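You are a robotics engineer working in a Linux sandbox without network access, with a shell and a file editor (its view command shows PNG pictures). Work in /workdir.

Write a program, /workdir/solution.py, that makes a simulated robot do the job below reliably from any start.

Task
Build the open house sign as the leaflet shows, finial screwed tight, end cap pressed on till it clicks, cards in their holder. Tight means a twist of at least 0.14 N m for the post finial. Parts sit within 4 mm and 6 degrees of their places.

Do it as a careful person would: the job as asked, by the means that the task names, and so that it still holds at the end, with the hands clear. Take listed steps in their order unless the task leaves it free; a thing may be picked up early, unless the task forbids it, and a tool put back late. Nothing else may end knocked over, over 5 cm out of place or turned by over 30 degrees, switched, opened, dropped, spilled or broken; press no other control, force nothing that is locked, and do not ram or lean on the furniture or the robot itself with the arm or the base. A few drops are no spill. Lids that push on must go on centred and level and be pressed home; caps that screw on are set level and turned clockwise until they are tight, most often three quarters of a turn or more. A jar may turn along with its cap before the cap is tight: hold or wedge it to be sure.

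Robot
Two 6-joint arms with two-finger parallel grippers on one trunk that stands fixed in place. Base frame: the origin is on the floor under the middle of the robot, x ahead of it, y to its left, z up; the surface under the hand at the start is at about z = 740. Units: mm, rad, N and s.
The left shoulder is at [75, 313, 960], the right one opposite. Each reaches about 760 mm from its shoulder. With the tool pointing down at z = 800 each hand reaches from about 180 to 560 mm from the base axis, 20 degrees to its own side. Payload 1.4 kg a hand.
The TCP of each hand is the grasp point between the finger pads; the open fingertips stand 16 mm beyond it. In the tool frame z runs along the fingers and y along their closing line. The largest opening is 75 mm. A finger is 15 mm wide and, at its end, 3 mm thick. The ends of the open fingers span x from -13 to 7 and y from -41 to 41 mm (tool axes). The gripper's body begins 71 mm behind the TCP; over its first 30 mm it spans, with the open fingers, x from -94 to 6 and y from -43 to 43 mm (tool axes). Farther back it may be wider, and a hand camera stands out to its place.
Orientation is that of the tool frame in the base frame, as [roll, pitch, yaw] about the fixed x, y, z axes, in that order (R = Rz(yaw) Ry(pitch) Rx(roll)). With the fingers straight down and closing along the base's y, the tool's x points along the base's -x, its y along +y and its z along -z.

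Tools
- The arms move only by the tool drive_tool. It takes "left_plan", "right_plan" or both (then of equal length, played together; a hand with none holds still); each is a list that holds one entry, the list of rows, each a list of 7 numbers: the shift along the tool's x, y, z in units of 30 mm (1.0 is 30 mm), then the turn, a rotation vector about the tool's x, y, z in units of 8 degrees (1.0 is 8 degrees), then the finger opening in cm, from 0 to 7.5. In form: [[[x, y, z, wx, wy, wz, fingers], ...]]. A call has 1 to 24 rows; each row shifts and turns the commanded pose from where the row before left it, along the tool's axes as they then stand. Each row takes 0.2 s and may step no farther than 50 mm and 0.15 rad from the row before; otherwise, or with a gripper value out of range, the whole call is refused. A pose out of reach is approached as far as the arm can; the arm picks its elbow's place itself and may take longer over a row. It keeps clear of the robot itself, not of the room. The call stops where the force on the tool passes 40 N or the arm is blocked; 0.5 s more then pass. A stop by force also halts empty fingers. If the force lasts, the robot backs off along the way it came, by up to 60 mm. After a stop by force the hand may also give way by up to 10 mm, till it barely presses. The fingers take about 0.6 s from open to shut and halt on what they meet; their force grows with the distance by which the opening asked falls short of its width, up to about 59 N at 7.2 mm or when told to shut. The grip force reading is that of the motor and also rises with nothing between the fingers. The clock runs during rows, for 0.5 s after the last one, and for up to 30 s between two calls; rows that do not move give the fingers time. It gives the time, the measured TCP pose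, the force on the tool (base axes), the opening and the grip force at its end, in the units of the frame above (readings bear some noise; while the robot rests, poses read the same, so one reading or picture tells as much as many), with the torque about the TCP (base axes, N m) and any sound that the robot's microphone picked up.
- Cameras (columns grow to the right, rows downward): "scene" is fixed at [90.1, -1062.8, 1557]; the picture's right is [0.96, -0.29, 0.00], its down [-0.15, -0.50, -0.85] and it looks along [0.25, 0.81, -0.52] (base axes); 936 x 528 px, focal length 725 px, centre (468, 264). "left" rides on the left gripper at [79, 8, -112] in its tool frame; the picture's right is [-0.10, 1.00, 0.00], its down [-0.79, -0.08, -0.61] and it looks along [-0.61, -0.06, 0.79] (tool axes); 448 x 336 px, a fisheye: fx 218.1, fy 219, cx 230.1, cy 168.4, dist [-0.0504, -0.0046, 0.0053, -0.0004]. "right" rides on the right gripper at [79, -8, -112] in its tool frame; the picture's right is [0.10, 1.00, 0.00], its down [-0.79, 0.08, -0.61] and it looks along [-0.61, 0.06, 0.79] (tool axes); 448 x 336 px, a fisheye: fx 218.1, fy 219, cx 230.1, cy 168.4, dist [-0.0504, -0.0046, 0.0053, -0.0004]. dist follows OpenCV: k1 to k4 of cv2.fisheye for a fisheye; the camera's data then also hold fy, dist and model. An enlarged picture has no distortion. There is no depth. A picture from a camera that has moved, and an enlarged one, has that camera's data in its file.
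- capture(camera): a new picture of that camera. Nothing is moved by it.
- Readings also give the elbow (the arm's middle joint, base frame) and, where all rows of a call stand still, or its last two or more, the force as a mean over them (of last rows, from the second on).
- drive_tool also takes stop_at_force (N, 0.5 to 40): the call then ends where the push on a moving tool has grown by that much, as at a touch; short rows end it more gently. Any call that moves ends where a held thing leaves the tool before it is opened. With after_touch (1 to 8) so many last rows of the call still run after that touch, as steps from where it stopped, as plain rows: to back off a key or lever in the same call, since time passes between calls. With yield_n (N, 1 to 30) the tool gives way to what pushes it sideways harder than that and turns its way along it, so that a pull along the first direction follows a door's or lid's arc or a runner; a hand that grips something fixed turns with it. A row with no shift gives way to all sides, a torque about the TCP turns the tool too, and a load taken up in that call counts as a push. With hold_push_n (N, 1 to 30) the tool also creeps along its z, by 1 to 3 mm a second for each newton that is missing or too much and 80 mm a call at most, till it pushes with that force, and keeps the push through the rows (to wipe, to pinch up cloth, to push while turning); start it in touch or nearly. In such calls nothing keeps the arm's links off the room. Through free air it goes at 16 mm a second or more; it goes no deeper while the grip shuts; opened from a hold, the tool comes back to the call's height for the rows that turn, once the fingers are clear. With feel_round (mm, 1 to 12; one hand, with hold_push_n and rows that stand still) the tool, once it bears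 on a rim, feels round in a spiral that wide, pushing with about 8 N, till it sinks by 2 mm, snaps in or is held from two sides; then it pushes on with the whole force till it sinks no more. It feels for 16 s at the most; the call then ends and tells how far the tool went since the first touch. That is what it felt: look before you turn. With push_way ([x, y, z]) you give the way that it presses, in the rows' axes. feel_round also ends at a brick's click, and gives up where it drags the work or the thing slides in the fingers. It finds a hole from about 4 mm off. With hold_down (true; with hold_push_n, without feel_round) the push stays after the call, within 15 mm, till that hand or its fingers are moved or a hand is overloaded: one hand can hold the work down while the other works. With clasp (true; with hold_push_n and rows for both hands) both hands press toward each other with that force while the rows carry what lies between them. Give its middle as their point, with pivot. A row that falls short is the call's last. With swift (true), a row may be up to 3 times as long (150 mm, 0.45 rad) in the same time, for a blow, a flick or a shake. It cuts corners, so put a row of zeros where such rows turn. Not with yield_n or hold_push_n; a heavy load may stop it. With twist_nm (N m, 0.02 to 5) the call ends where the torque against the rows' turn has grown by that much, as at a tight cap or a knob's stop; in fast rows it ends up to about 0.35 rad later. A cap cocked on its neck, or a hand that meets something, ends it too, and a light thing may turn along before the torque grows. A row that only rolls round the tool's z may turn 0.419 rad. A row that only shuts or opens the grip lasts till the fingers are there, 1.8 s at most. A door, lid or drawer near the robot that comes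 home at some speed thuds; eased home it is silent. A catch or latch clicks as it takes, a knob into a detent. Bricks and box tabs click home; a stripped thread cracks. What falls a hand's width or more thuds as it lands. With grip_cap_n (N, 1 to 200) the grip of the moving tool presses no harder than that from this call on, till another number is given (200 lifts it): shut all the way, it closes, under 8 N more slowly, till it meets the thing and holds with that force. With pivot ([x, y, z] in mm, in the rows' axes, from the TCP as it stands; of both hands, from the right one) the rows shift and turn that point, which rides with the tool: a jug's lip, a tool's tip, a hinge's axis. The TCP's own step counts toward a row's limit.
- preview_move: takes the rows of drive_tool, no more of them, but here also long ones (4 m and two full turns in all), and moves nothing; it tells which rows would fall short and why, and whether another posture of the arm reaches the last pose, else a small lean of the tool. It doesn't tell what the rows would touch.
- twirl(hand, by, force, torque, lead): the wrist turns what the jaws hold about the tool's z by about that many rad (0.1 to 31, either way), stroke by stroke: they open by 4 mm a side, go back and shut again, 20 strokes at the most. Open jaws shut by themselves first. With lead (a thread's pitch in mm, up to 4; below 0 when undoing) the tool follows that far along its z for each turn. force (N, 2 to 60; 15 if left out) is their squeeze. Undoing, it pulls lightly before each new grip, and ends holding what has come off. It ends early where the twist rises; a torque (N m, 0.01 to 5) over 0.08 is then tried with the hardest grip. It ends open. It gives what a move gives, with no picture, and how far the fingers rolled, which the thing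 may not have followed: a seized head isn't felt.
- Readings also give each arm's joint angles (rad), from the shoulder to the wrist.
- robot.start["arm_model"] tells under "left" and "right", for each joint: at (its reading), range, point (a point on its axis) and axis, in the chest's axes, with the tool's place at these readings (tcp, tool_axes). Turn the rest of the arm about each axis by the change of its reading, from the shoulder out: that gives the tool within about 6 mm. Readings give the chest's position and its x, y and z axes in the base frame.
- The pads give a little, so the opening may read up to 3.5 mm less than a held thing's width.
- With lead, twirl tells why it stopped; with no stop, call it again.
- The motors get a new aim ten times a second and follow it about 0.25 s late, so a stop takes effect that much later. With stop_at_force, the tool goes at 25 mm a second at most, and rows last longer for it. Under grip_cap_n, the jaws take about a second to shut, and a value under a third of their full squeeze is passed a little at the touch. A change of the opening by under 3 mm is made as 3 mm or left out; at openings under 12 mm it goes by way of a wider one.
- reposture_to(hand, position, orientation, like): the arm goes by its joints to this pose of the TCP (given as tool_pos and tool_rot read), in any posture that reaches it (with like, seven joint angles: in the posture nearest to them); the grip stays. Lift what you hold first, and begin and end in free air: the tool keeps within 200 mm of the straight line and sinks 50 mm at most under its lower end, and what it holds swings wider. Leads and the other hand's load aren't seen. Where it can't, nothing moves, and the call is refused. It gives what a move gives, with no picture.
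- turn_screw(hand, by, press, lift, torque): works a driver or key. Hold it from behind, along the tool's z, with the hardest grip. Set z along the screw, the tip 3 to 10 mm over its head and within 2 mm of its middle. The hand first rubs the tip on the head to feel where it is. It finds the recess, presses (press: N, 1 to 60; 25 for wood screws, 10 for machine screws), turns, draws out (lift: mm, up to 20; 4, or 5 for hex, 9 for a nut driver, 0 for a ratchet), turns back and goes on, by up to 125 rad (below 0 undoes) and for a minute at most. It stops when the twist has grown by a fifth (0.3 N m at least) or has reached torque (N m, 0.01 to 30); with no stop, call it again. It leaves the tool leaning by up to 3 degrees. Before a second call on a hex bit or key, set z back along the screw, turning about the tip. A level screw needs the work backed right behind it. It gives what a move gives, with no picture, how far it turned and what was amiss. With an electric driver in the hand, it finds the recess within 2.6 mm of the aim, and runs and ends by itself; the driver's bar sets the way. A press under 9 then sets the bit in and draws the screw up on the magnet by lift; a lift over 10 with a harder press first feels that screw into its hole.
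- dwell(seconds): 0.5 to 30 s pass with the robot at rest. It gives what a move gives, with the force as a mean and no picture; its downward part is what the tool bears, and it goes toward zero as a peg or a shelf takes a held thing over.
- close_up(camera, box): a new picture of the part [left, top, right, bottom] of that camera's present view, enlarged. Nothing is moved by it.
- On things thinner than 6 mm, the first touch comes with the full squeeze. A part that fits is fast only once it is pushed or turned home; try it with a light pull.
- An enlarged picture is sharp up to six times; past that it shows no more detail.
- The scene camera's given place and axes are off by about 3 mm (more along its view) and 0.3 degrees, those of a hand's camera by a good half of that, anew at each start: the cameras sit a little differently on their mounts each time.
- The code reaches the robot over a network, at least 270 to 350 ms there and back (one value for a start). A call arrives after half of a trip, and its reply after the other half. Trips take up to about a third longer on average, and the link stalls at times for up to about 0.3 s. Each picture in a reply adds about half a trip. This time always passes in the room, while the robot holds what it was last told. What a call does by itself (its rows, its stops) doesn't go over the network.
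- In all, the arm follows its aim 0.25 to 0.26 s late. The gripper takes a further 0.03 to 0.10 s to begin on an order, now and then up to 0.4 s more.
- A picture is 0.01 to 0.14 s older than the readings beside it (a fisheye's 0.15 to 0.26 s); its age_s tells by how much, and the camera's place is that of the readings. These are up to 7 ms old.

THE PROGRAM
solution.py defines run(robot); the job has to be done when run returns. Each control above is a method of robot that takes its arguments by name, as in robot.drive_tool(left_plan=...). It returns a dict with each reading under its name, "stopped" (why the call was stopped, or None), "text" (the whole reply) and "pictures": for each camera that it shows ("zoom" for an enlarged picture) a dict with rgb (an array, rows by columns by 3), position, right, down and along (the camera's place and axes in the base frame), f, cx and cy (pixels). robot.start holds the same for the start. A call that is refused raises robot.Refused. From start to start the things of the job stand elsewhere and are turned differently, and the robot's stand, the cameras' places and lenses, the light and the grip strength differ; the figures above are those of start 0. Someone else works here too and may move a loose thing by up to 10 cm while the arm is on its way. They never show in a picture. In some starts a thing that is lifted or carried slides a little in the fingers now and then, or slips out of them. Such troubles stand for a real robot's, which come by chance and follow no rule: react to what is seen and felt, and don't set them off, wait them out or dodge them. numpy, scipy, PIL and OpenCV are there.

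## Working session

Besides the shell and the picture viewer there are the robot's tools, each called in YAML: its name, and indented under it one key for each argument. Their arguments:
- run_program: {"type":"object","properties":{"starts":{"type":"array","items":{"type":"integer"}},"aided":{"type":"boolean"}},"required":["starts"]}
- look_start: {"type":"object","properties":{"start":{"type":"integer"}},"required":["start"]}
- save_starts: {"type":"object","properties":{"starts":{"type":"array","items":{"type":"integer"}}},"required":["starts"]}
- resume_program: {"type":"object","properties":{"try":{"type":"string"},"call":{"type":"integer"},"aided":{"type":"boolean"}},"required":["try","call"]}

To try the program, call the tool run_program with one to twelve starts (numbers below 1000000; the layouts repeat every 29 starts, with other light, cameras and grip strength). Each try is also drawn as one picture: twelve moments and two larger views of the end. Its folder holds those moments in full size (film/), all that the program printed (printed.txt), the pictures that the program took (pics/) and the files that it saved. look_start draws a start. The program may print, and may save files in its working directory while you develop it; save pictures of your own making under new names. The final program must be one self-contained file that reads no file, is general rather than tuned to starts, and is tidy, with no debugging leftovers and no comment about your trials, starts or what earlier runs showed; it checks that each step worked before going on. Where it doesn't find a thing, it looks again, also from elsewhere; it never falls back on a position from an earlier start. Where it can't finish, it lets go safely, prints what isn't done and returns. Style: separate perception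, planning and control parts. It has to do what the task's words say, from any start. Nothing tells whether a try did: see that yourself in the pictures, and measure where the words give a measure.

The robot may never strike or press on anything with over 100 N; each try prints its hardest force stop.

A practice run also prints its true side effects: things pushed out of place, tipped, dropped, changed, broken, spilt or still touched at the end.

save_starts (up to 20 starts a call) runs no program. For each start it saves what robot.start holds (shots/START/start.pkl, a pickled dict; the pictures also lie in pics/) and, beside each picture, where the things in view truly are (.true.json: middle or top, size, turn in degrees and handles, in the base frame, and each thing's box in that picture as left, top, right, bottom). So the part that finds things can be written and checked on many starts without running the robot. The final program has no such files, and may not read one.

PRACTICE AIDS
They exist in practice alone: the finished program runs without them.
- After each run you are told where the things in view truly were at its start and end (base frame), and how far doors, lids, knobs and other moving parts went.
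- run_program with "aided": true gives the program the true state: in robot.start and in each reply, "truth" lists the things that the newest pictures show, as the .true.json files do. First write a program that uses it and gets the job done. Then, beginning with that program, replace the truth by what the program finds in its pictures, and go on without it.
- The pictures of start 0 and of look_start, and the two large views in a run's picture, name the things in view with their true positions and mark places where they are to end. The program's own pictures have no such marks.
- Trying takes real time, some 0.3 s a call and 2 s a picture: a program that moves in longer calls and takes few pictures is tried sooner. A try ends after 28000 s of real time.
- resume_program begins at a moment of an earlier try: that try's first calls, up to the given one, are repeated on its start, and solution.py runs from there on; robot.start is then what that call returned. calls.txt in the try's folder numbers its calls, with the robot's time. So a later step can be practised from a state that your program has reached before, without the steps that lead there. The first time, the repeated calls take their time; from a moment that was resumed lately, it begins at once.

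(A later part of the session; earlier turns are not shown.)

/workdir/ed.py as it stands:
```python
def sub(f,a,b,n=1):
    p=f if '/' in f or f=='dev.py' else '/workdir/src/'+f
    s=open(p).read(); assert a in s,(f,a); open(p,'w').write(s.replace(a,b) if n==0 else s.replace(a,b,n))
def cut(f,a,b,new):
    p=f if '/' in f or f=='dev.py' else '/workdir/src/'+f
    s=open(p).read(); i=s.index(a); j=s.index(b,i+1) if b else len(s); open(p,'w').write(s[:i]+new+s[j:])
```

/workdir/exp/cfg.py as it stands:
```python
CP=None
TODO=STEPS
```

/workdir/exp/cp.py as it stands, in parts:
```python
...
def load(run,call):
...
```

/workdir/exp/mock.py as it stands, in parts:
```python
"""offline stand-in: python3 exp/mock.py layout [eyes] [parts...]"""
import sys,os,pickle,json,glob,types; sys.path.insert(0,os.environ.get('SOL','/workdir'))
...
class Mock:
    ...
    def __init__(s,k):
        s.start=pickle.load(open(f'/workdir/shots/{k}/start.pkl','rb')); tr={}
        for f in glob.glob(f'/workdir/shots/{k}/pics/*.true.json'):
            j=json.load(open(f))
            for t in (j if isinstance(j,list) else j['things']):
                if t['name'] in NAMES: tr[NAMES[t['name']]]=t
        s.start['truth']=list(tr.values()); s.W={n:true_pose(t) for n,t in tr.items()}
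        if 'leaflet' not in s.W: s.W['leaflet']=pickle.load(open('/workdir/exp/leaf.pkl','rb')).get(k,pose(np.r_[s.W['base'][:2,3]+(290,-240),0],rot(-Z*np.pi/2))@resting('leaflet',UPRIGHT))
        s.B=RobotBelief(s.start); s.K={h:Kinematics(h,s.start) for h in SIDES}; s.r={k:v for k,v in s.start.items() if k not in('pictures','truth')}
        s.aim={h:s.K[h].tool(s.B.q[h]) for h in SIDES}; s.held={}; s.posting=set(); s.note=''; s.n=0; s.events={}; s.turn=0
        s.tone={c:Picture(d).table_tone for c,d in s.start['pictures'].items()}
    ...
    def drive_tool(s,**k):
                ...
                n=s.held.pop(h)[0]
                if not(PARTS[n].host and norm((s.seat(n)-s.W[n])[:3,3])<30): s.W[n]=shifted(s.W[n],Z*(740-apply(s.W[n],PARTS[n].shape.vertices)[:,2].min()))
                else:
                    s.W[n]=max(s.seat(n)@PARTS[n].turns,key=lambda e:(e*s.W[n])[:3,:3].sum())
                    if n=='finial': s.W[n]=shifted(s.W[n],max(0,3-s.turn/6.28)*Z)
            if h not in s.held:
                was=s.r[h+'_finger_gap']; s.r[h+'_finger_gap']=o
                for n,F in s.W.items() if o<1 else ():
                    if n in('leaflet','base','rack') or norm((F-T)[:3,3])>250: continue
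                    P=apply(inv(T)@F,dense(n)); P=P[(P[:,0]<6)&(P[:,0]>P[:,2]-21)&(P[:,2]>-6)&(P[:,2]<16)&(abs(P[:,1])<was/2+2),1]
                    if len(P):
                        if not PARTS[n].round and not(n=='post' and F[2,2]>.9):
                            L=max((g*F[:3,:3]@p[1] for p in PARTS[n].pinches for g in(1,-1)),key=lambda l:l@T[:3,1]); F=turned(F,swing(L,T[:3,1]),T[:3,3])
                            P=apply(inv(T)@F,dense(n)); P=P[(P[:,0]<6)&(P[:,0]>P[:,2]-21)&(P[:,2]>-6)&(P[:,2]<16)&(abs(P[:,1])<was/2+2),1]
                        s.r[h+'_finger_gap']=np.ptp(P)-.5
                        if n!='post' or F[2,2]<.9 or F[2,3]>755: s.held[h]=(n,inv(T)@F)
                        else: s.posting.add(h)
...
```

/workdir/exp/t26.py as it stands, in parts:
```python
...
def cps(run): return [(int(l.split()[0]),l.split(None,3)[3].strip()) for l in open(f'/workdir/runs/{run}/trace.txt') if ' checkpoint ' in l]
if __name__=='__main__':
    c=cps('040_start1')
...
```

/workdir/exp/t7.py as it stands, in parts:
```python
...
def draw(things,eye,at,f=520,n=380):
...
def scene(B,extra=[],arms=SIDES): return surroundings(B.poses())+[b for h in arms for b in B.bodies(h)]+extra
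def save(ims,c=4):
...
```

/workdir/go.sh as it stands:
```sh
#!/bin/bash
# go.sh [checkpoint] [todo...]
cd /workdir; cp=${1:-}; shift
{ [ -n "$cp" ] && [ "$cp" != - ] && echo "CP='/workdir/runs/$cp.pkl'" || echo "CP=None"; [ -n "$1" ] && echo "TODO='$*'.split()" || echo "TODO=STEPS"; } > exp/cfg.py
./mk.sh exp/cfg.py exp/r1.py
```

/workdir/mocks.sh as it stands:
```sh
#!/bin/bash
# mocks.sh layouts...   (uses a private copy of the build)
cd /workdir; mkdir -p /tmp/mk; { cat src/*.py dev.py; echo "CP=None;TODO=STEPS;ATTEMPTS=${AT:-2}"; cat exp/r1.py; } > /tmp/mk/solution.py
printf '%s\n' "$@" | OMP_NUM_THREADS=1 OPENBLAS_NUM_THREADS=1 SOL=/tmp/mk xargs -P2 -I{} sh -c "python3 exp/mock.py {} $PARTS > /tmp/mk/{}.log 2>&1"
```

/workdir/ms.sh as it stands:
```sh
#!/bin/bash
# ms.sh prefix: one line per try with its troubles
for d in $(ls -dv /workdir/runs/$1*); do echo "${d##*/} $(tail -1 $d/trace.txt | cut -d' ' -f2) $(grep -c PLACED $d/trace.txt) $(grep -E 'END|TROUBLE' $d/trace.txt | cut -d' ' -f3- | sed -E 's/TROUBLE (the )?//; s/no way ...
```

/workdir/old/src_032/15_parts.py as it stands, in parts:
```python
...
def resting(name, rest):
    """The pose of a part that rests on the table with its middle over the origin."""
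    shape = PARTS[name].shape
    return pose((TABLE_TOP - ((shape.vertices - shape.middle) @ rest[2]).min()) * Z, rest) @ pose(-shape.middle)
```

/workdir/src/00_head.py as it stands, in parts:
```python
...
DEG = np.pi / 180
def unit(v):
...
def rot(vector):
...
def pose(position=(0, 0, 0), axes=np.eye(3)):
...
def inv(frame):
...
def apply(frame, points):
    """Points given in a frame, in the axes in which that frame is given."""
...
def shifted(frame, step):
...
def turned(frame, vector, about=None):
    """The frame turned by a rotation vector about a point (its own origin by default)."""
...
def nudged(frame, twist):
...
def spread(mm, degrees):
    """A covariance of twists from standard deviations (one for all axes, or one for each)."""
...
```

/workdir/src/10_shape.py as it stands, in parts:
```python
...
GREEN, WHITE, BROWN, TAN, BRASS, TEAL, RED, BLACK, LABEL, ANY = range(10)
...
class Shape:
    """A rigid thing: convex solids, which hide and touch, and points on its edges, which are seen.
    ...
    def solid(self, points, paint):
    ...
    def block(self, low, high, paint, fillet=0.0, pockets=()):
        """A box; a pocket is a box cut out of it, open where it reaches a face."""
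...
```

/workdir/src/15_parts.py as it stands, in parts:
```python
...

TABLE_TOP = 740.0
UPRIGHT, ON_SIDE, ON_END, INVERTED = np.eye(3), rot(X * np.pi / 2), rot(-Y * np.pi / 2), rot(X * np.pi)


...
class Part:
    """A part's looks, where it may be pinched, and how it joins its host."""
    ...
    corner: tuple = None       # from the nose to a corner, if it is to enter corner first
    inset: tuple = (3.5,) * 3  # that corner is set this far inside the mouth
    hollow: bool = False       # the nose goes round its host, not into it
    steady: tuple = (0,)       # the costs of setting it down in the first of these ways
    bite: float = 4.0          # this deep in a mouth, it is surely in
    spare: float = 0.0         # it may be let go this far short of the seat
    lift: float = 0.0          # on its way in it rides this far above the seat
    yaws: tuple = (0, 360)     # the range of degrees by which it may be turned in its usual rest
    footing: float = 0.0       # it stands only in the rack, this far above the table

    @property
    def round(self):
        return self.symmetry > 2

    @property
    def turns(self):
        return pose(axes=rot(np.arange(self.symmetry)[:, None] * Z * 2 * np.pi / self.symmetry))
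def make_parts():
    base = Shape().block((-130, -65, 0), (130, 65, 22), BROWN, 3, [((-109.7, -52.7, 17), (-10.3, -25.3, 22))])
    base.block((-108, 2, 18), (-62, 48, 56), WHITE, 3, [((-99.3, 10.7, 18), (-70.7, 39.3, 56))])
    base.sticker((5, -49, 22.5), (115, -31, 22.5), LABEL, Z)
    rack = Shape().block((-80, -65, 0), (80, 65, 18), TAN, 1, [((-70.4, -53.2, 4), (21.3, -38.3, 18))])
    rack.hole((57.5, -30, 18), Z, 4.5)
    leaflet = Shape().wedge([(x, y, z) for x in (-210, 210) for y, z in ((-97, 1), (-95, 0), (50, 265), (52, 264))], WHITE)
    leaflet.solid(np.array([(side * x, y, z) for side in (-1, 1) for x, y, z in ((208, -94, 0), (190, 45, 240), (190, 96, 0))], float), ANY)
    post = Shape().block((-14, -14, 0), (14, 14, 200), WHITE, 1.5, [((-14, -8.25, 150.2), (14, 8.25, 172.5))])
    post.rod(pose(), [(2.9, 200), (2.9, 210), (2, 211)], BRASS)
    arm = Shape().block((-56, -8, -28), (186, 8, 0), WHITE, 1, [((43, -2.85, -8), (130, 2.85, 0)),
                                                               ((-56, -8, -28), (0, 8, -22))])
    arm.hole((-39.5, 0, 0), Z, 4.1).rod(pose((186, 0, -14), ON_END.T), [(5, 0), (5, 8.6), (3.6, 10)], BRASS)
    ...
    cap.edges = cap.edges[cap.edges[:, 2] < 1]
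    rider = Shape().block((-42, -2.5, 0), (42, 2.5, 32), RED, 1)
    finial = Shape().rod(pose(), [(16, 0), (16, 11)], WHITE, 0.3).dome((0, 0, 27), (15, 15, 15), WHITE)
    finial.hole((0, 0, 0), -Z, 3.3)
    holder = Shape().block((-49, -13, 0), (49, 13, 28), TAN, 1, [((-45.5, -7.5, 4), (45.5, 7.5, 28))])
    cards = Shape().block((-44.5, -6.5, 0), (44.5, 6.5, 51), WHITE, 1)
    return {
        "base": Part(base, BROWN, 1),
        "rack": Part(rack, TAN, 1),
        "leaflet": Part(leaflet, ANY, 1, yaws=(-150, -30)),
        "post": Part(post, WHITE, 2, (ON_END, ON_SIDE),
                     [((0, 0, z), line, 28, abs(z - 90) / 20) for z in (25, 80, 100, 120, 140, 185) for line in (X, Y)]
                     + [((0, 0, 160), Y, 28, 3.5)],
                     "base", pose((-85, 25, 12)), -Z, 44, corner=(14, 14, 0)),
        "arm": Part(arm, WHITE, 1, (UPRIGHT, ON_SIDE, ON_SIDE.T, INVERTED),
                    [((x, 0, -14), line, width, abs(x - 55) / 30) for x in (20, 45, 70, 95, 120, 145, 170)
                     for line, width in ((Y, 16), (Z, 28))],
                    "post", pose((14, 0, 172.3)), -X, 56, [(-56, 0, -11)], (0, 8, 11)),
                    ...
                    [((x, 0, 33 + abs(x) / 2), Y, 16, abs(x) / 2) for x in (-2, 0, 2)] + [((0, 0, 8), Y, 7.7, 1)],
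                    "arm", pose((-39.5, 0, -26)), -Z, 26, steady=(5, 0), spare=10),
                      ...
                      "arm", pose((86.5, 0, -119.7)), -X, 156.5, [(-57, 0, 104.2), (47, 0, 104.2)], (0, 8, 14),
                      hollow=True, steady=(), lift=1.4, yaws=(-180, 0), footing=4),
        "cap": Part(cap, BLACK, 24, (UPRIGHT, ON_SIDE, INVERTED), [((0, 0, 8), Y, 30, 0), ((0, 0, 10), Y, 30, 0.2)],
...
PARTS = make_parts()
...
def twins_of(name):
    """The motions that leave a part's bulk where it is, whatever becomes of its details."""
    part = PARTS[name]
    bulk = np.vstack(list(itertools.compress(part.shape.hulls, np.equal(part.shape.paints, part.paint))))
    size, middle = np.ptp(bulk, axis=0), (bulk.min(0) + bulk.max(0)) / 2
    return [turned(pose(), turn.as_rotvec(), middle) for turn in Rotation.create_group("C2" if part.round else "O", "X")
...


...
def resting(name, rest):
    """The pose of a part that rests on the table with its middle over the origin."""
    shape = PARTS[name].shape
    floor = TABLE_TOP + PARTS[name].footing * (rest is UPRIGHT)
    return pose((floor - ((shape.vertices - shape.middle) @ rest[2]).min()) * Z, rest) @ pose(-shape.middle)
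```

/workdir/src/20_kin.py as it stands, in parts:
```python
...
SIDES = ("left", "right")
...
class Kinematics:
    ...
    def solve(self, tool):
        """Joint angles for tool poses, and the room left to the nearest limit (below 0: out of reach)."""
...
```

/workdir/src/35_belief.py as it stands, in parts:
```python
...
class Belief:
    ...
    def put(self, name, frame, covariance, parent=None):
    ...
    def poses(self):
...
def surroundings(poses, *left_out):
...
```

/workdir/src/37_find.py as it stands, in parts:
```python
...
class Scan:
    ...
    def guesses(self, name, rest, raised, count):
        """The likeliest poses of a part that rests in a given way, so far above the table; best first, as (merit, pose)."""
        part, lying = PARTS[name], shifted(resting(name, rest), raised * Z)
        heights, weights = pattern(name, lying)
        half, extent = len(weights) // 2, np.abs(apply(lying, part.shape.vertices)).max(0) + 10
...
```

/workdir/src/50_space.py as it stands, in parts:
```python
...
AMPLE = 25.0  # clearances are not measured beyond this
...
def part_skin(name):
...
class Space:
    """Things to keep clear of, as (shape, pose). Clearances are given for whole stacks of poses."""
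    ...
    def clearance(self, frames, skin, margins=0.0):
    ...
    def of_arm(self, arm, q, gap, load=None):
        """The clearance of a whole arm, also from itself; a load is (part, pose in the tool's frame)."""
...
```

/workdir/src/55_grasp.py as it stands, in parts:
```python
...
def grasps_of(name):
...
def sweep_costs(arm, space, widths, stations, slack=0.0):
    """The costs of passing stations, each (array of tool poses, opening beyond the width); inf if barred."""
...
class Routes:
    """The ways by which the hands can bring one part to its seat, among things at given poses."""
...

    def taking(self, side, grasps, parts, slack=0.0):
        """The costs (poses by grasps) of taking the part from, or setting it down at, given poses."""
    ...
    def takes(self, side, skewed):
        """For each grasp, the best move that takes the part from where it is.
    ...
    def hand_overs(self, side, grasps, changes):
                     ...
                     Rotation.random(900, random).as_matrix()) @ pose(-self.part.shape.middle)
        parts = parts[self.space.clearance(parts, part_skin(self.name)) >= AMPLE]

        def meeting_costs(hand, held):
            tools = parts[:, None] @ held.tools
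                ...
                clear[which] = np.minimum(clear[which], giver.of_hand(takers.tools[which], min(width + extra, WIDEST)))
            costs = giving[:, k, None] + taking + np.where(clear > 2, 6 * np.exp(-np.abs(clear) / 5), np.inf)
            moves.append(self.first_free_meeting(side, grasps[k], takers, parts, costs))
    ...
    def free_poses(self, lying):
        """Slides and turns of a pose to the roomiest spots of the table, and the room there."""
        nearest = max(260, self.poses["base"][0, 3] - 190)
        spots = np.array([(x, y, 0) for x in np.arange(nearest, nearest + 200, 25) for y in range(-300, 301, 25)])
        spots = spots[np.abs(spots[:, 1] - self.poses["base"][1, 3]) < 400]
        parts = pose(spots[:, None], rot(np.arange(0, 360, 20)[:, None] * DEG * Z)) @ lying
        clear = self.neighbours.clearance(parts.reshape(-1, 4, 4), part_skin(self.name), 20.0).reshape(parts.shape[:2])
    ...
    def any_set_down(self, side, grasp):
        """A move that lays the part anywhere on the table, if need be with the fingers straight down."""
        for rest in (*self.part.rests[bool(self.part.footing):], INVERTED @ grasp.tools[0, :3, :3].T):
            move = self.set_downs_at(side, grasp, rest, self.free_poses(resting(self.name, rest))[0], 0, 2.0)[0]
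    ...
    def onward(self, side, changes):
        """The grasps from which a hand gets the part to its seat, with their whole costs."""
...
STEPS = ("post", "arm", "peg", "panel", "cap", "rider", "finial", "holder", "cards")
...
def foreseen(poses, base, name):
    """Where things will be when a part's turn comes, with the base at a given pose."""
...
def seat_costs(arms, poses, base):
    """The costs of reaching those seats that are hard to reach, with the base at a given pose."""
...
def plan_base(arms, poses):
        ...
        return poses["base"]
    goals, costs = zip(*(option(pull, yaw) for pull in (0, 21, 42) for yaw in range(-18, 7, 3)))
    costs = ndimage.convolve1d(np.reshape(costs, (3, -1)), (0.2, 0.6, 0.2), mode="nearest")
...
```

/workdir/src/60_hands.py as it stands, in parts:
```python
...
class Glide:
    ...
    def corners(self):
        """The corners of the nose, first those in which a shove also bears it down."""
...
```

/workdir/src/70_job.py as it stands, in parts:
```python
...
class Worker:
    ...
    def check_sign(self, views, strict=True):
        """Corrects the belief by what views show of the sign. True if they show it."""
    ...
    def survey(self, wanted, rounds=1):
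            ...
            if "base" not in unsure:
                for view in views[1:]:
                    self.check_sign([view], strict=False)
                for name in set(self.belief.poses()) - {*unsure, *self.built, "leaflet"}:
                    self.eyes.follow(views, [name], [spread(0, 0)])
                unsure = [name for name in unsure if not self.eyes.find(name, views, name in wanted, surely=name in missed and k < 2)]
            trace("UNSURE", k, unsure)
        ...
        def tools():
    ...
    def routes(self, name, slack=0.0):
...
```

View /workdir/v/a.png

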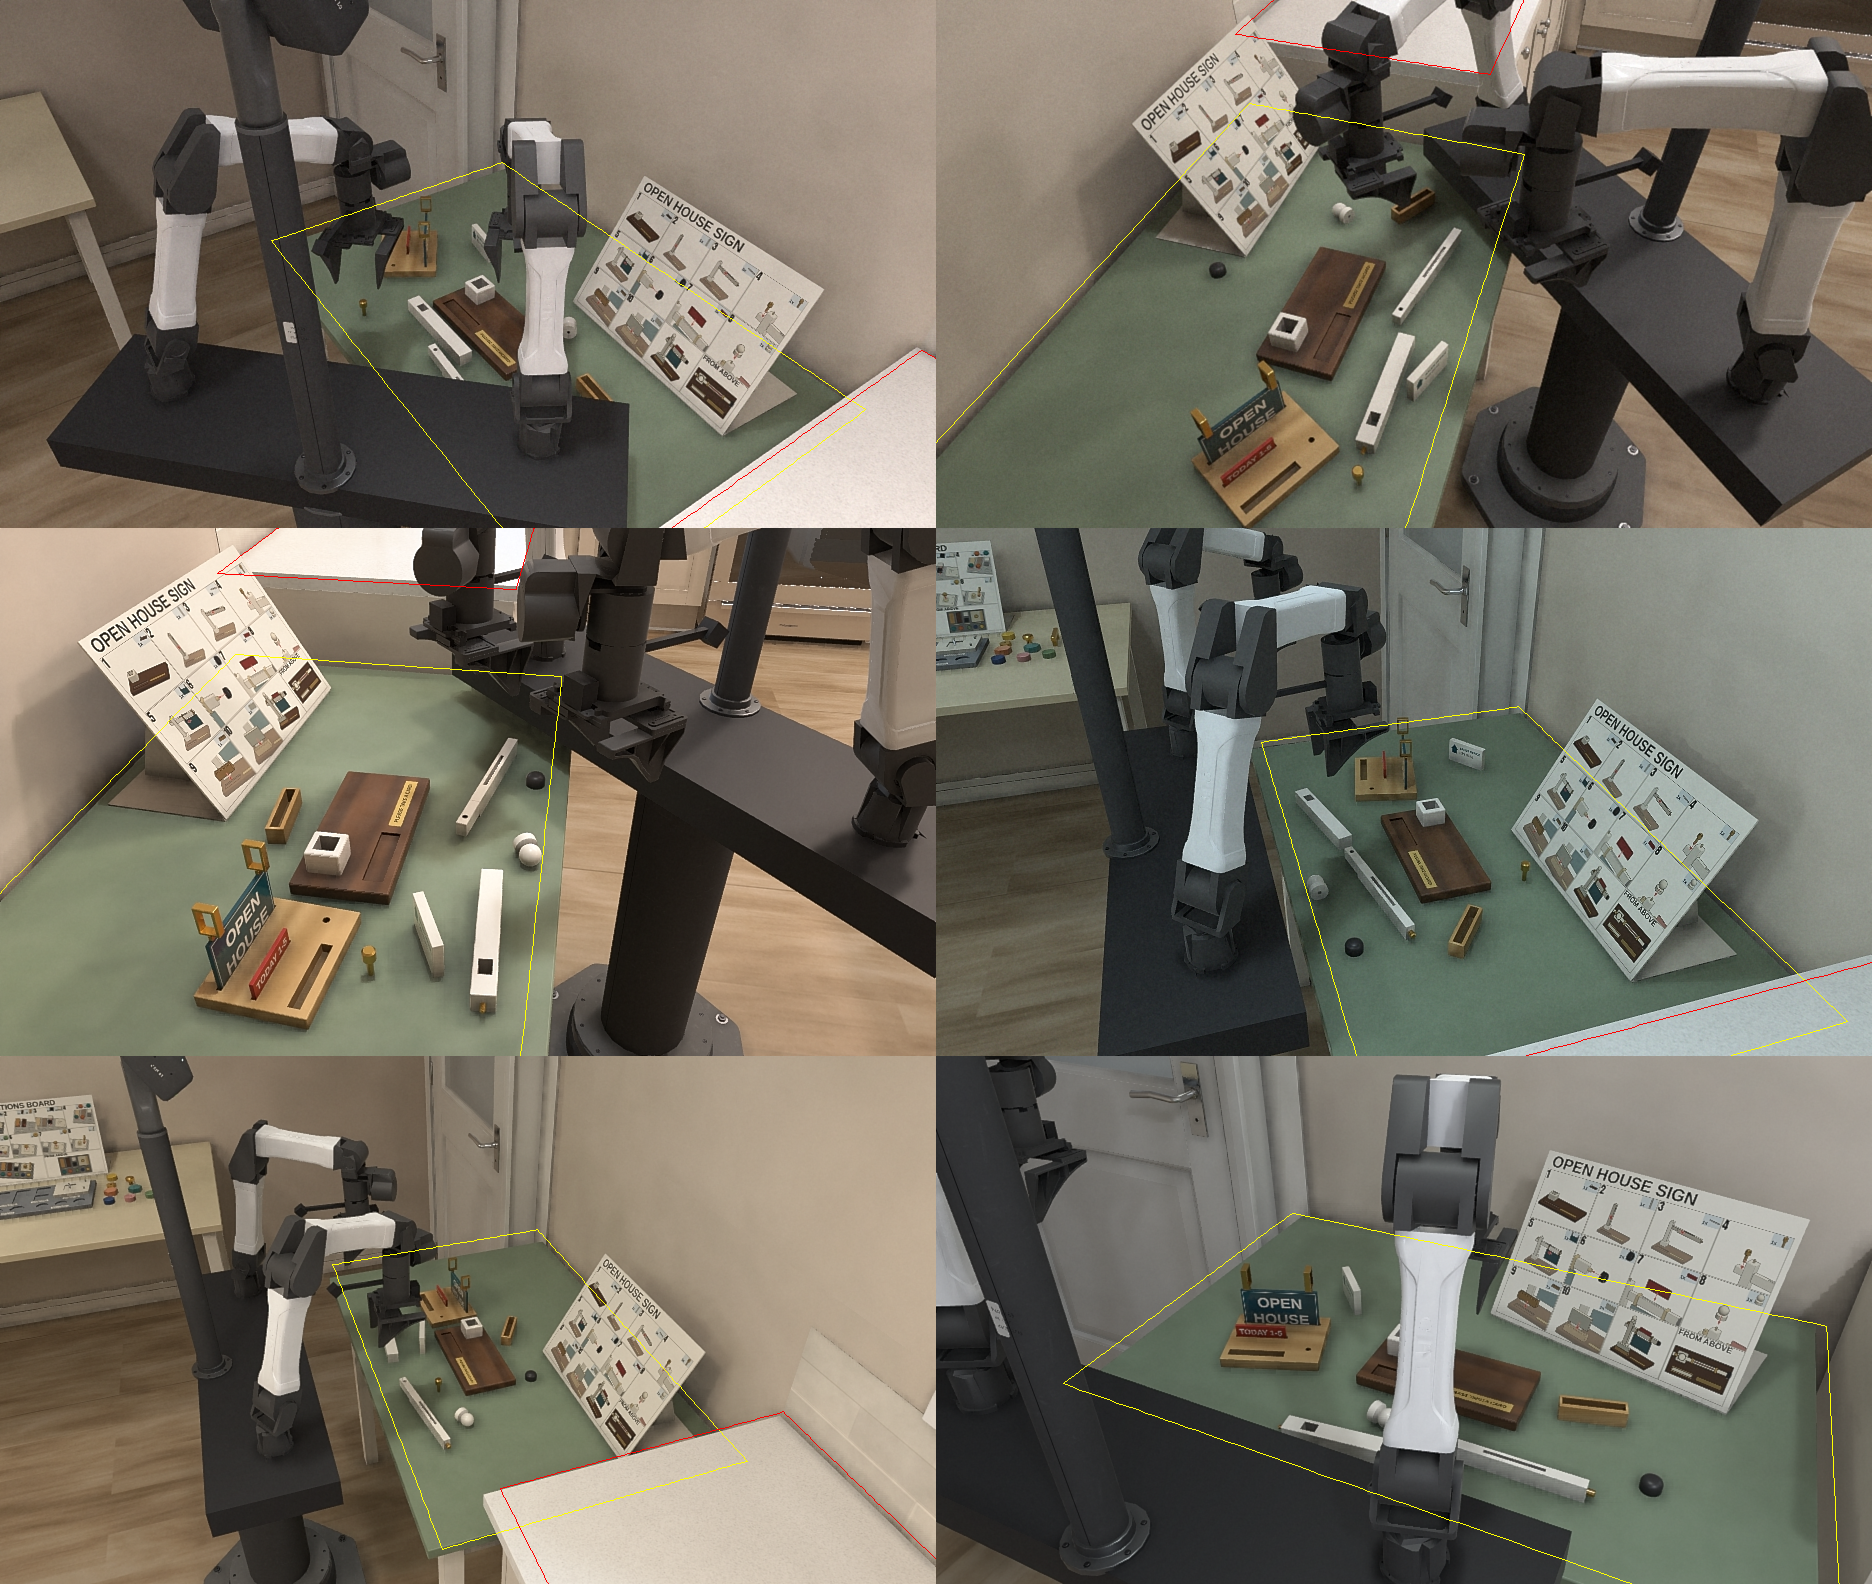

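```bash
cd /workdir && cat > /tmp/e.py <<'E'
from ed import *
sub('15_parts.py','''    rack = Shape().block(''','''    bench = Shape().solid(corners((-900, 440, 0), (900, 500, 900)), ANY).solid(corners((565, -190, 0), (900, 440, 165)), ANY)
    rack = Shape().block(''')
sub('15_parts.py','''        "rack": Part(rack''','''        "bench": Part(bench, ANY, 1),  # the wall behind the table and the counter beside it, from where the base first lies
        "rack": Part(rack''')
sub('15_parts.py','TABLE_TOP = 740.0\n','TABLE_TOP = 740.0\nTABLE_FRONT, TABLE_END = 280.0, 540.0  # how far the table reaches in front of the base, and to either side\n')
sub('70_job.py','''                for view in views[1:]:
                    self.check_sign([view], strict=False)
''','''                for view in views[1:]:
                    self.check_sign([view], strict=False)
                if "bench" not in self.belief.local:
                    self.belief.put("bench", self.belief["base"], spread(0, 0))
''')
sub('70_job.py','*self.built, "leaflet"}','*self.built, "bench", "leaflet"}')
sub('55_grasp.py','''        nearest = max(260, self.poses["base"][0, 3] - 190)
        spots = np.array([(x, y, 0) for x in np.arange(nearest, nearest + 200, 25) for y in range(-300, 301, 25)])
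        spots = spots[np.abs(spots[:, 1] - self.poses["base"][1, 3]) < 400]
''','''        spots = np.array([(x, y, 0) for x in range(260, 570, 25) for y in range(-300, 301, 25)])
        spots = spots[self.inland(spots) > 85]
''')
sub('55_grasp.py','''    def taking(self''','''    def inland(self, spots):
        """How far spots are from the table's open edges."""
        x, y, _ = apply(inv(self.poses["bench"]), spots).T
        return np.minimum(TABLE_FRONT + y, TABLE_END - np.abs(x))

    def taking(self''')
sub('55_grasp.py','''        parts = parts[self.space.clearance(parts, part_skin(self.name)) >= AMPLE]
''','''        parts = parts[self.space.clearance(parts, part_skin(self.name)) >= AMPLE]
        risks = 8 * np.exp(-self.inland(apply(parts, [self.part.shape.middle])[:, 0]) / 45)
''')
sub('55_grasp.py','costs = giving[:, k, None] + taking + np.where','costs = (giving[:, k] + risks)[:, None] + taking + np.where')
sub('15_parts.py','yaws=(-150, -30)','yaws=(-180, -45)')
sub('15_parts.py','yaws=(-180, 0)','yaws=(-200, -20)',0)
sub('exp/mock.py',"pose(np.r_[s.W['base'][:2,3]+(290,-240),0],rot(-Z*np.pi/2))@resting('leaflet',UPRIGHT))","s.W['base']@pose((250,285,-740))@resting('leaflet',UPRIGHT))")
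sub('exp/mock.py',"if n in('leaflet','base','rack') or","if n in('leaflet','base','rack') or h in s.held or")
E
PYTHONPATH=/workdir python3 /tmp/e.py; sleep 420; for k in 18 21 22 13 15 17 23 24 27; do ./ms.sh mock$k; done; for k in 18 21 22; do grep -E "BASE|MOVE|stroke" runs/mock$k/trace.txt | cut -d' ' -f3- | sed 's/MOVE //' | tr '\n' '|'; echo; done; pgrep -f mock.py | wc -l
```

```text
mock18 115s 9 END undone [] true |
mock21 191s 9 END undone [] true |
mock22 135s 5 2 NOWAY rider|END undone ['rider', 'finial', 'holder', 'cards'] true |
mock13 133s 9 END undone [] true |
mock15 68s 9 END undone [] true |
mock17 78s 9 END undone [] true |
mock23 69s 9 END undone [] true |
mock24 63s 7 
mock27 37s 0 
BASE [-42.   0.   6.]|post take right 5.76  |post place right 0.33  |arm take right 9.79  |arm place right 1.13  |peg take right 3.84  |peg place right 0.87  |panel take right 7.03  |panel place right 4.37  |cap take right 10.36  |cap place right 2.7  |rider take right 7.75  |rider place right 1.16  |finial take right 8.25  |finial place right 2.72  |stroke left 4.66 100.0 [-0.94 -0.   -0.34  9.  ]|holder take right 15.38  |holder set down right 12.59  |holder take left 6.52  |holder place left 3.72  |cards take right 14.59  |cards set down right 13.65  |cards take left 7.64  |cards place left 5.72  |
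BASE [-42.   0.   0.]|holder take right 23.41  staging|holder set down right 21.67  staging|cards take right 13.98 2.0 staging|cards set down right 13.97 2.0 staging|post take right 9.96  |post hand over right 7.8  |post place left 0.01  |arm take right 5.56  |arm place right 0.92  |cards take left 13.98 2.0 staging|cards set down left 13.97 2.0 staging|peg take right 14.47  |peg set down right 17.44  |peg take right 6.43  |peg place right 2.54  |panel take right 8.43  |panel place right 3.77  |cap take right 12.42  |cap place right 5.74  |rider take right 10.82  |rider place right 1.56  |finial take right 3.98  |finial place right 1.71  |stroke left 4.87 100.0 [-0.98  0.   -0.17  9.  ]|holder take right 15.55  |holder place right 2.73  |cards take right 7.96 2.0 |cards place right 6.11  |
BASE [-42.   0.   0.]|cards take right 14.35 2.0 staging|cards set down right 13.96 2.0 staging|post take right 10.0  |post hand over right 7.79  |post place left 0.01  |arm take right 6.31  |arm place right 0.68  |cards take left 13.98 2.0 staging|cards set down left 13.97 2.0 staging|peg take right 13.13  |peg place right 5.22  |panel take right 8.31  |panel place right 3.47  |cap take right 8.11  |cap place right 4.23  |rider shove None inf 2.0 |rider shove None inf 2.0 |
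5
```

```bash
cd /workdir && ./go.sh - && cat > exp/t48.py <<'E'
from t26 import *
def ld(run,c):
    w=load(run,c); B=w.belief
    if 'bench' not in B.local: B.put('bench',load(run,cps(run)[0][0]).belief['base'],spread(0,0))
    return w
if __name__=='__main__':
  w=ld('mock22',cps('mock22')[-1][0]); B=w.belief; P=B.poses()
  for n in ('base','rack','rider'): print(n,P[n][:3,3],np.arctan2(P[n][1,0],P[n][0,0])/DEG)
  for slack in (0,2):
    r=w.routes('rider',slack); g=grasps_of('rider')
    for side in SIDES:
        c=np.array([m.cost for m in r.takes(side,True)]); 
        for k in np.argsort(c)[:4]:
            if np.isfinite(c[k]): print(slack,'take',side,'%.1f'%c[k],g.tools[k][:3,3],g.tools[k][:3,2],g.tools[k][:3,0])
        o=r.onward(side,0); print(slack,side,'places',len(o),o.costs.min(initial=99))
  for run in ('mock18','mock22'):
    w=ld(run,cps(run)[0][0]); B=w.belief; poses=B.poses()
    for d in ((0,0),(-42,0),(-30,30),(0,42),(42,0)):
        print(run,d,[seat_costs(B.arms,poses,nudged(poses["base"], np.r_[d, 0, 0, 0, yaw * DEG])).round().astype(int).tolist() for yaw in (-12,-6,0,6,12,20)])
E
cd exp && python3 t48.py
```

```text
base [ 449.71 -172.49  740.  ] -135.32710747404695
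rack [681. -30. 740.] -139.0
rider [701. -13. 748.] -139.0
0 left places 0 99.0
0 right places 80 1.6609359611242116
2 left places 0 99.0
2 right places 112 1.1044320486666004
mock18 (0, 0) [[5, 5, 2, 15, 40], [5, 5, 2, 15, 40], [5, 5, 2, 15, 40], [5, 4, 2, 15, 40], [5, 4, 2, 8, 10], [5, 4, 2, 3, 3]]
mock18 (-42, 0) [[3, 5, 2, 15, 40], [3, 5, 2, 15, 40], [3, 5, 2, 15, 40], [3, 4, 2, 6, 8], [3, 4, 2, 3, 3], [3, 4, 2, 3, 3]]
mock18 (-30, 30) [[4, 5, 2, 15, 40], [4, 5, 2, 15, 40], [4, 5, 2, 15, 40], [4, 5, 2, 6, 7], [4, 4, 2, 3, 4], [4, 3, 2, 3, 3]]
mock18 (0, 42) [[6, 5, 2, 15, 40], [6, 5, 2, 15, 40], [6, 5, 2, 15, 40], [6, 4, 2, 15, 40], [6, 4, 2, 5, 7], [6, 4, 2, 3, 3]]
mock18 (42, 0) [[8, 5, 2, 15, 40], [8, 4, 2, 15, 40], [8, 4, 2, 16, 40], [8, 4, 2, 17, 40], [8, 4, 2, 16, 40], [8, 4, 2, 6, 9]]
mock22 (0, 0) [[40, 4, 2, 15, 40], [40, 4, 2, 17, 40], [40, 4, 2, 17, 40], [40, 4, 2, 19, 40], [40, 4, 2, 40, 40], [11, 4, 2, 19, 40]]
mock22 (-42, 0) [[6, 5, 2, 15, 40], [6, 5, 2, 15, 40], [6, 4, 2, 16, 40], [6, 4, 2, 16, 40], [6, 4, 2, 15, 40], [6, 3, 2, 4, 5]]
mock22 (-30, 30) [[9, 5, 2, 15, 40], [10, 4, 2, 15, 40], [10, 4, 2, 16, 40], [10, 4, 2, 17, 40], [11, 4, 2, 18, 40], [8, 4, 2, 4, 6]]
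mock22 (0, 42) [[40, 4, 2, 15, 40], [40, 4, 2, 15, 40], [40, 4, 2, 17, 40], [40, 4, 2, 20, 40], [40, 4, 2, 20, 40], [13, 4, 2, 20, 40]]
mock22 (42, 0) [[40, 4, 2, 15, 40], [40, 4, 2, 17, 40], [40, 4, 2, 40, 40], [40, 4, 2, 40, 40], [40, 4, 2, 40, 40], [40, 4, 2, 40, 40]]
```

```bash
cd /workdir && cat > /tmp/e.py <<'E'
from ed import *
sub('15_parts.py','''    floor = TABLE_TOP + PARTS[name].footing * (rest is UPRIGHT)
    return pose((floor - (''','''    return pose((TABLE_TOP - (''')
sub('15_parts.py','# it stands only in the rack, this far above the table','# it first stands in the rack, this far above the table')
sub('15_parts.py','steady=(), yaws=(-200, -20), footing=8','steady=(4,), yaws=(-200, -20), footing=8')
sub('37_find.py','''        part, lying = PARTS[name], shifted(resting(name, rest), raised * Z)
''','''        part = PARTS[name]
        lying = shifted(resting(name, rest), (raised + part.footing * (rest is UPRIGHT)) * Z)
''')
sub('55_grasp.py','self.part.rests[bool(self.part.footing):]','self.part.rests[not self.part.steady:]')
sub('55_grasp.py','for yaw in range(-18, 7, 3)','for yaw in range(-18, 22, 3)')
E
PYTHONPATH=/workdir python3 /tmp/e.py; grep -n "footing" src/*.py | cut -c1-160; for k in 24 27; do ./ms.sh mock$k; done; timeout 560 ./mocks.sh 22 21 18 20;  for k in 18 21 22 20; do ./ms.sh mock$k; grep -E "BASE|MOVE|stroke" runs/mock$k/trace.txt | cut -d' ' -f3- | sed 's/MOVE //; s/  *$//' | tr '\n' '|'; echo; done
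```

```text
src/15_parts.py:33:    footing: float = 0.0       # it first stands in the rack, this far above the table
src/15_parts.py:96:                      hollow=True, steady=(), lift=1.4, yaws=(-200, -20), footing=4),
src/15_parts.py:103:                      steady=(4,), yaws=(-200, -20), footing=8),
src/37_find.py:65:        lying = shifted(resting(name, rest), (raised + part.footing * (rest is UPRIGHT)) * Z)
src/38_eyes.py:101:        count = 1 if on_axis and (part.symmetry > 1 or part.footing) else 8 if part.round else 2
src/38_eyes.py:102:        tilt = 14 if raised else 2 if part.footing or (part.round and not on_axis) else 0.02 if name == "base" else 0.2
mock24 76s 9 END undone [] true |
mock27 158s 9 END undone [] true |
mock18 179s 9 END undone [] true |
BASE [-21.   0.  18.]|post take right 5.76|post place right 0.33|arm take right 9.79|arm place right 1.13|peg take right 4.35|peg place right 1.4|panel take right 6.09|panel place right 5.17|cap take right 5.23|cap place right 1.15|rider take right 7.75|rider place right 1.17|finial take right 16.79|finial set down right 11.08|finial take right 4.01|finial place right 0.46|stroke left 4.62 100.0 [-0.94 -0.   -0.34  9.  ]|holder take right 12.74|holder set down right 10.55|holder take left 4.48|holder place left 1.6|cards take right 10.32|cards hand over right 9.45|cards place left 0.81|
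mock21 217s 9 END undone [] true |
BASE [-42.   0.  21.]|post take right 11.81|post hand over right 6.98|post place left 0.04|arm take right 5.56|arm place right 0.92|peg take right 15.41|peg place right 5.06|panel take left 14.71|panel hand over left 12.06|panel place right 3.52|cap take right 11.08|cap place right 3.74|rider take left 25.59|rider set down left 17.74|rider take right 2.62|rider place right 0.47|finial take right 4.51|finial place right 0.87|stroke left 4.69 100.0 [-0.98 -0.   -0.17  9.  ]|holder take right 18.88|holder place right 2.53|cards take left 6.93|cards place left 4.35|
mock22 156s 5 4 NOWAY rider|cap isn't seen on the sign|2 NOWAY rider|END undone ['rider', 'finial', 'holder', 'cards'] true |
BASE [-42.   0.  21.]|rider shove None inf 2.0 staging|rider shove None inf 2.0 staging|post take right 10.16|post hand over right 7.96|post place left 0.01|arm take right 6.31|arm place right 0.68|rider shove None inf 2.0 staging|rider shove None inf 2.0 staging|peg take right 13.44|peg place right 8.17|panel take right 5.64|panel place right 3.88|cap take right 9.33|cap place right 5.83|rider shove None inf 2.0|rider shove None inf 2.0|
mock20 67s 9 END undone [] true |
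BASE [0. 0. 0.]|post take left 5.65|post place left 0.12|arm take right 3.54|arm place right 1.09|peg take left 3.25|peg place left 1.01|panel take left 10.5|panel hand over left 9.99|panel place right 3.11|cap take right 4.96|cap place right 1.12|rider take left 8.11|rider place left 3.41|finial take right 9.87|finial place right 7.53|stroke left 4.6 100.0 [-0.94 -0.   -0.34  9.  ]|holder take right 12.29|holder hand over right 10.58|holder place left 1.76|cards take left 5.33|cards place left 3.0|
```

```bash
cd /workdir && ./go.sh - && cat exp/t7.py | head -30; cat > exp/t49.py <<'E'
from t26 import *
for c in (cps('mock22')[0][0],cps('mock22')[-1][0]):
  w=load('mock22',c); B=w.belief; P=B.poses(); g=grasps_of('rider')
  for keep in (['bench'],['bench','rack'],['bench','rack','panel'],['bench','rack','post'],['bench','rack','arm'],['bench','rack','peg','holder','cards','leaflet']):
    r=Routes('rider',B.arms,{n:P[n] for n in keep+['rider']},slack=2)
    for side in SIDES:
        c=np.array([m.cost for m in r.takes(side,True)]); 
        if np.isfinite(c).any(): print(keep,side,np.isfinite(c).sum(),[(round(c[k],1),g.tools[k][[0,2],3].round(),g.tools[k][2,2].round(2),g.tools[k][2,0].round(2)) for k in np.argsort(c)[:2] if np.isfinite(c[k])])
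E
cd exp && python3 t49.py | sed 's/np.float64//g; s/array//g'
```

```text
import sys,pickle,time; sys.path.insert(0,'/workdir')
import solution as S
from solution import *
S.trace=print
def tb(k,i=1): return pickle.load(open(f'/workdir/runs/mock{k}/tb{i}.pkl','rb'))
COL=np.array([(255,255,255)]*12); 
for p,c in ((GREEN,(90,130,95)),(WHITE,(240,240,240)),(BROWN,(110,65,45)),(TAN,(210,165,105)),(BRASS,(220,190,60)),(TEAL,(30,110,130)),(RED,(200,40,40)),(BLACK,(50,50,55)),(LABEL,(230,210,150)),(ANY,(130,130,150))): COL[p]=c
def draw(things,eye,at,f=520,n=380):
    a=unit(np.subtract(at,eye)); r=unit(np.cross(a,Z+.01*X)); F=pose(eye,np.c_[r,np.cross(a,r),a])
    u=np.arange(n)-n/2; R=unit(np.stack([*np.meshgrid(u,u),np.full((n,n),f)],-1)).reshape(-1,3)
    d,p=cast([(s,inv(F)@T) for s,T in things],R); d=np.minimum(d,5e3).reshape(n,n); im=COL[p].reshape(n,n,3).astype(float)
    P=(R*d.reshape(-1,1)).reshape(n,n,3); N=unit(np.cross(np.gradient(P,axis=0),np.gradient(P,axis=1)))
    return (im*(.45+.55*np.abs(N@unit((.3,.5,.8))))[...,None]).astype('u1')
def scene(B,extra=[],arms=SIDES): return surroundings(B.poses())+[b for h in arms for b in B.bodies(h)]+extra
def save(ims,c=4):
    ims=ims+[ims[0]*0]*(-len(ims)%c if len(ims)>c else 0); cv2.imwrite('/workdir/v/a.png',np.vstack([np.hstack(ims[i:i+c]) for i in range(0,len(ims),c)])[...,::-1])
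['bench'] right 6 [((2.6), ([39., 28.]), (-0.64), (-0.77)), ((3.6), ([36., 25.]), (-0.64), (-0.77))]
['bench', 'rack'] right 4 [((3.0), ([39., 28.]), (-0.64), (-0.77)), ((5.0), ([36., 25.]), (-0.64), (-0.77))]
['bench', 'rack', 'post'] right 4 [((3.0), ([39., 28.]), (-0.64), (-0.77)), ((5.0), ([36., 25.]), (-0.64), (-0.77))]
['bench', 'rack', 'arm'] right 4 [((3.0), ([39., 28.]), (-0.64), (-0.77)), ((5.0), ([36., 25.]), (-0.64), (-0.77))]
['bench', 'rack', 'peg', 'holder', 'cards', 'leaflet'] right 4 [((3.0), ([39., 28.]), (-0.64), (-0.77)), ((5.0), ([36., 25.]), (-0.64), (-0.77))]
['bench'] right 6 [((2.6), ([39., 28.]), (-0.64), (-0.77)), ((3.6), ([36., 25.]), (-0.64), (-0.77))]
['bench', 'rack'] right 4 [((3.0), ([39., 28.]), (-0.64), (-0.77)), ((5.0), ([36., 25.]), (-0.64), (-0.77))]
['bench', 'rack', 'panel'] right 4 [((3.0), ([39., 28.]), (-0.64), (-0.77)), ((5.0), ([36., 25.]), (-0.64), (-0.77))]
['bench', 'rack', 'arm'] right 1 [((6.8), ([23., 28.]), (-0.64), (-0.77))]
['bench', 'rack', 'peg', 'holder', 'cards', 'leaflet'] right 2 [((5.3), ([39., 28.]), (-0.64), (-0.77)), ((5.9), ([36., 25.]), (-0.64), (-0.77))]
```

```bash
cd /workdir && cat > exp/t50.py <<'E'
from t26 import *
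w=load('mock22',cps('mock22')[0][0]); B=w.belief; P=B.poses(); g=grasps_of('rider'); arm=B.arms['right']
r=Routes('rider',B.arms,{n:P[n] for n in ['bench','rack','rider']},slack=2)
M=[m for m in r.takes('right',True) if np.isfinite(m.cost)]
T=np.array([m.part@m.grasp.tools[0] for m in M]); Q=[arm.solve(t)[0] for t in (T,T@pose(-40*Z),shifted(T,25*Z))]
fix={n:P[n] for n in ('bench','rack','leaflet','base')}
for d in ((0,0),(-42,0),(-30,30),(0,42),(30,30),(42,0),(30,-30),(0,-42),(-30,-30)):
    row=[]
    for yaw in (-24,-12,0,12,24):
        F=foreseen(fix,nudged(P['base'],np.r_[d,0,0,0,yaw*DEG]),'rider'); sp=Space([(PARTS[n].shape,F[n]) for n in STEPS[:5]])
        row.append('%4.0f (%d,%d)'%(np.min([sp.of_arm(arm,q,19) for q in Q],0).max(),*F['post'][:2,3]))
    print(d,*row)
w=load('mock22',cps('mock22')[-1][0]); B=w.belief; ims=[]
for q in (Q[0][0],Q[1][0]):
    B.q['right']=q; B.gap['right']=19
    ims+=[draw(scene(B,arms=['right']),e,(590,-70,850),f=750) for e in ((590,-70,1700),(100,600,1000))]
save(ims)
E
cd exp && python3 t50.py; grep -n -B2 -A22 "^FINGERTIP\|^PALM" ../src/20_kin.py | sed -n 1,45p
```

```text
(0, 0)  -17 (579,-165)  -31 (575,-147)  -35 (568,-130)  -34 (558,-115)  -35 (544,-102)
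(-42, 0)  -16 (537,-165)  -19 (533,-147)  -21 (526,-130)  -20 (516,-115)  -14 (502,-102)
(-30, 30)  -29 (549,-135)  -33 (545,-117)  -29 (538,-100)  -20 (528,-85)  -13 (514,-72)
(0, 42)  -41 (579,-123)  -42 (575,-105)  -34 (568,-88)  -24 (558,-73)  -12 (544,-60)
(30, 30)  -34 (609,-135)  -40 (605,-117)  -41 (598,-100)  -37 (588,-85)  -28 (574,-72)
(42, 0)   -3 (621,-165)  -23 (617,-147)  -33 (610,-130)  -42 (600,-115)  -42 (586,-102)
(30, -30)   20 (609,-195)    0 (605,-177)  -19 (598,-160)  -35 (588,-145)  -37 (574,-132)
(0, -42)   20 (579,-207)    1 (575,-189)  -19 (568,-172)  -22 (558,-157)  -25 (544,-144)
(-30, -30)    1 (549,-195)  -15 (545,-177)  -19 (538,-160)  -19 (528,-145)  -18 (514,-132)
6-OTHER = dict(zip(SIDES, SIDES[::-1]))
7-WIDEST = 75.0
8:FINGERTIP = 16.0
9-CAMERA_SPOT = (79, 0, -112)
10-
11-
12-def boxes(*ends):
13-    shape = Shape()
14-    for low, high in ends:
15-        shape.solid(corners(low, high), ANY)
16-    return shape
17-
18-
19-def make_finger(side):
20-    """A finger of the shut gripper, in the tool's frame."""
21-    def cut(z, x_low, x_high, y_low, y_high):
22-        return [(x, side * y, z) for x in (x_low, x_high) for y in (y_low, y_high)]
23-
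24-    cuts = [cut(FINGERTIP, -5, 6, 0, 3), cut(-8, -28, 6.5, 0, 6.5), cut(-44, -70, 7, 0, 20), cut(-55, -96, 7, 0, 25),
25-            cut(-74, -96, 8, 0, 26)]
26-    finger = Shape()
27-    for near, far in zip(cuts, cuts[1:]):
28-        finger.solid(np.array(near + far, float), BLACK)
29-    return finger
30-
31-
32-FINGERS = {side: make_finger(side) for side in (-1, 1)}
33:PALM = boxes(((-94, -48, -92), (11, 48, -68)), ((-74, -30, -200), (-14, 30, -90)))
34-CAMERA_BOOM = boxes(((-14, -12, -135), (80, 12, -118)), ((76, -21, -138), (104, 21, -106)))
35-LIMBS = {
36-    1: boxes(((-42, -45, -60), (42, 45, 305))),
37-    2: boxes(((-40, -45, -40), (60, 45, 90)), ((40, -35, 28), (278, 35, 92))),
38-    3: boxes(((-32, -42, -32), (45, 42, 70)), ((36, -42, -25), (112, 42, 100))),
39-}
40-STAND = (boxes(((-140, -490, 0), (170, 490, 860)), ((-140, -490, 860), (130, 490, 900)),
41-               ((-110, -55, 900), (60, 55, 1500)), ((-110, -90, 1500), (220, 90, 1900))), pose())
42-
43-
44-def axis_turns(axis, angles):
45-    i, j = (axis + 1) % 3, (axis + 2) % 3
46-    out = np.zeros(np.shape(angles) + (3, 3))
47-    out[..., axis, axis] = 1
48-    out[..., i, i] = out[..., j, j] = np.cos(angles)
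49-    out[..., j, i] = np.sin(angles)
50-    out[..., i, j] = -out[..., j, i]
```

View /workdir/v/a.png

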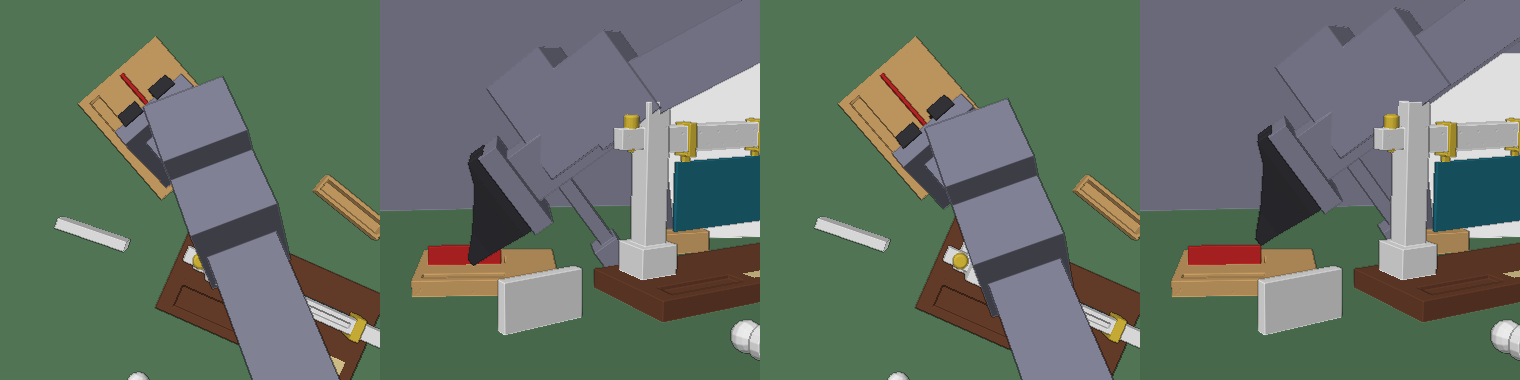

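```bash
cd /workdir && cat > exp/t51.py <<'E'
from t26 import *
g=grasps_of('rider')
for run in ('mock22','mock21'):
 for c in (cps(run)[0][0],[c for c,t in cps(run) if t=='cap installed'][0]):
  w=load(run,c); B=w.belief; P=B.poses(); at=P['rider']; mid=apply(at,PARTS['rider'].shape.middle)
  for side in SIDES:
    out=np.cross(unit((mid - B.arms[side].origin) * (1, 1, 0)), Z)
    for lean in (-8,0,8,16):
      row=[]
      for yaw in (-24,-16,-8,0,8,16,24):
        parts=turned(turned(at,yaw*DEG*Z,mid),lean*DEG*at[:3,0],mid)[None]; tools=parts[:,None]@g.tools
        tools[..., :3, 3] += ((at @ g.tools - tools) @ (0,0,4,1))[..., :3]; e=14+abs(yaw)/2
        cs=sweep_costs(B.arms[side],Space(surroundings(P)),g.widths,[(tools,e),(tools@pose(-40*Z),e),(shifted(tools,25*Z),0)],0)
        row.append('%4.1f/%d'%(cs.min(),np.isfinite(cs).sum()))
      if any('inf' not in r for r in row): print(run,c,side,lean,*row)
E
cd exp && python3 t51.py
```

```text
mock21 13 left 8  8.5/2  inf/0  inf/0  inf/0  inf/0  inf/0  inf/0
mock21 13 left 16  inf/0  inf/0  9.4/4  inf/0  inf/0  inf/0  inf/0
mock21 178 left -8  5.8/1  7.9/1  inf/0  inf/0  inf/0  inf/0  inf/0
mock21 178 left 0  2.5/6  3.1/4  4.6/2  inf/0  inf/0  inf/0  inf/0
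mock21 178 left 8  4.6/7  5.5/5  5.0/3  5.3/2  inf/0  inf/0  inf/0
mock21 178 left 16  inf/0  inf/0  5.4/7  5.7/5  inf/0  inf/0  inf/0
```

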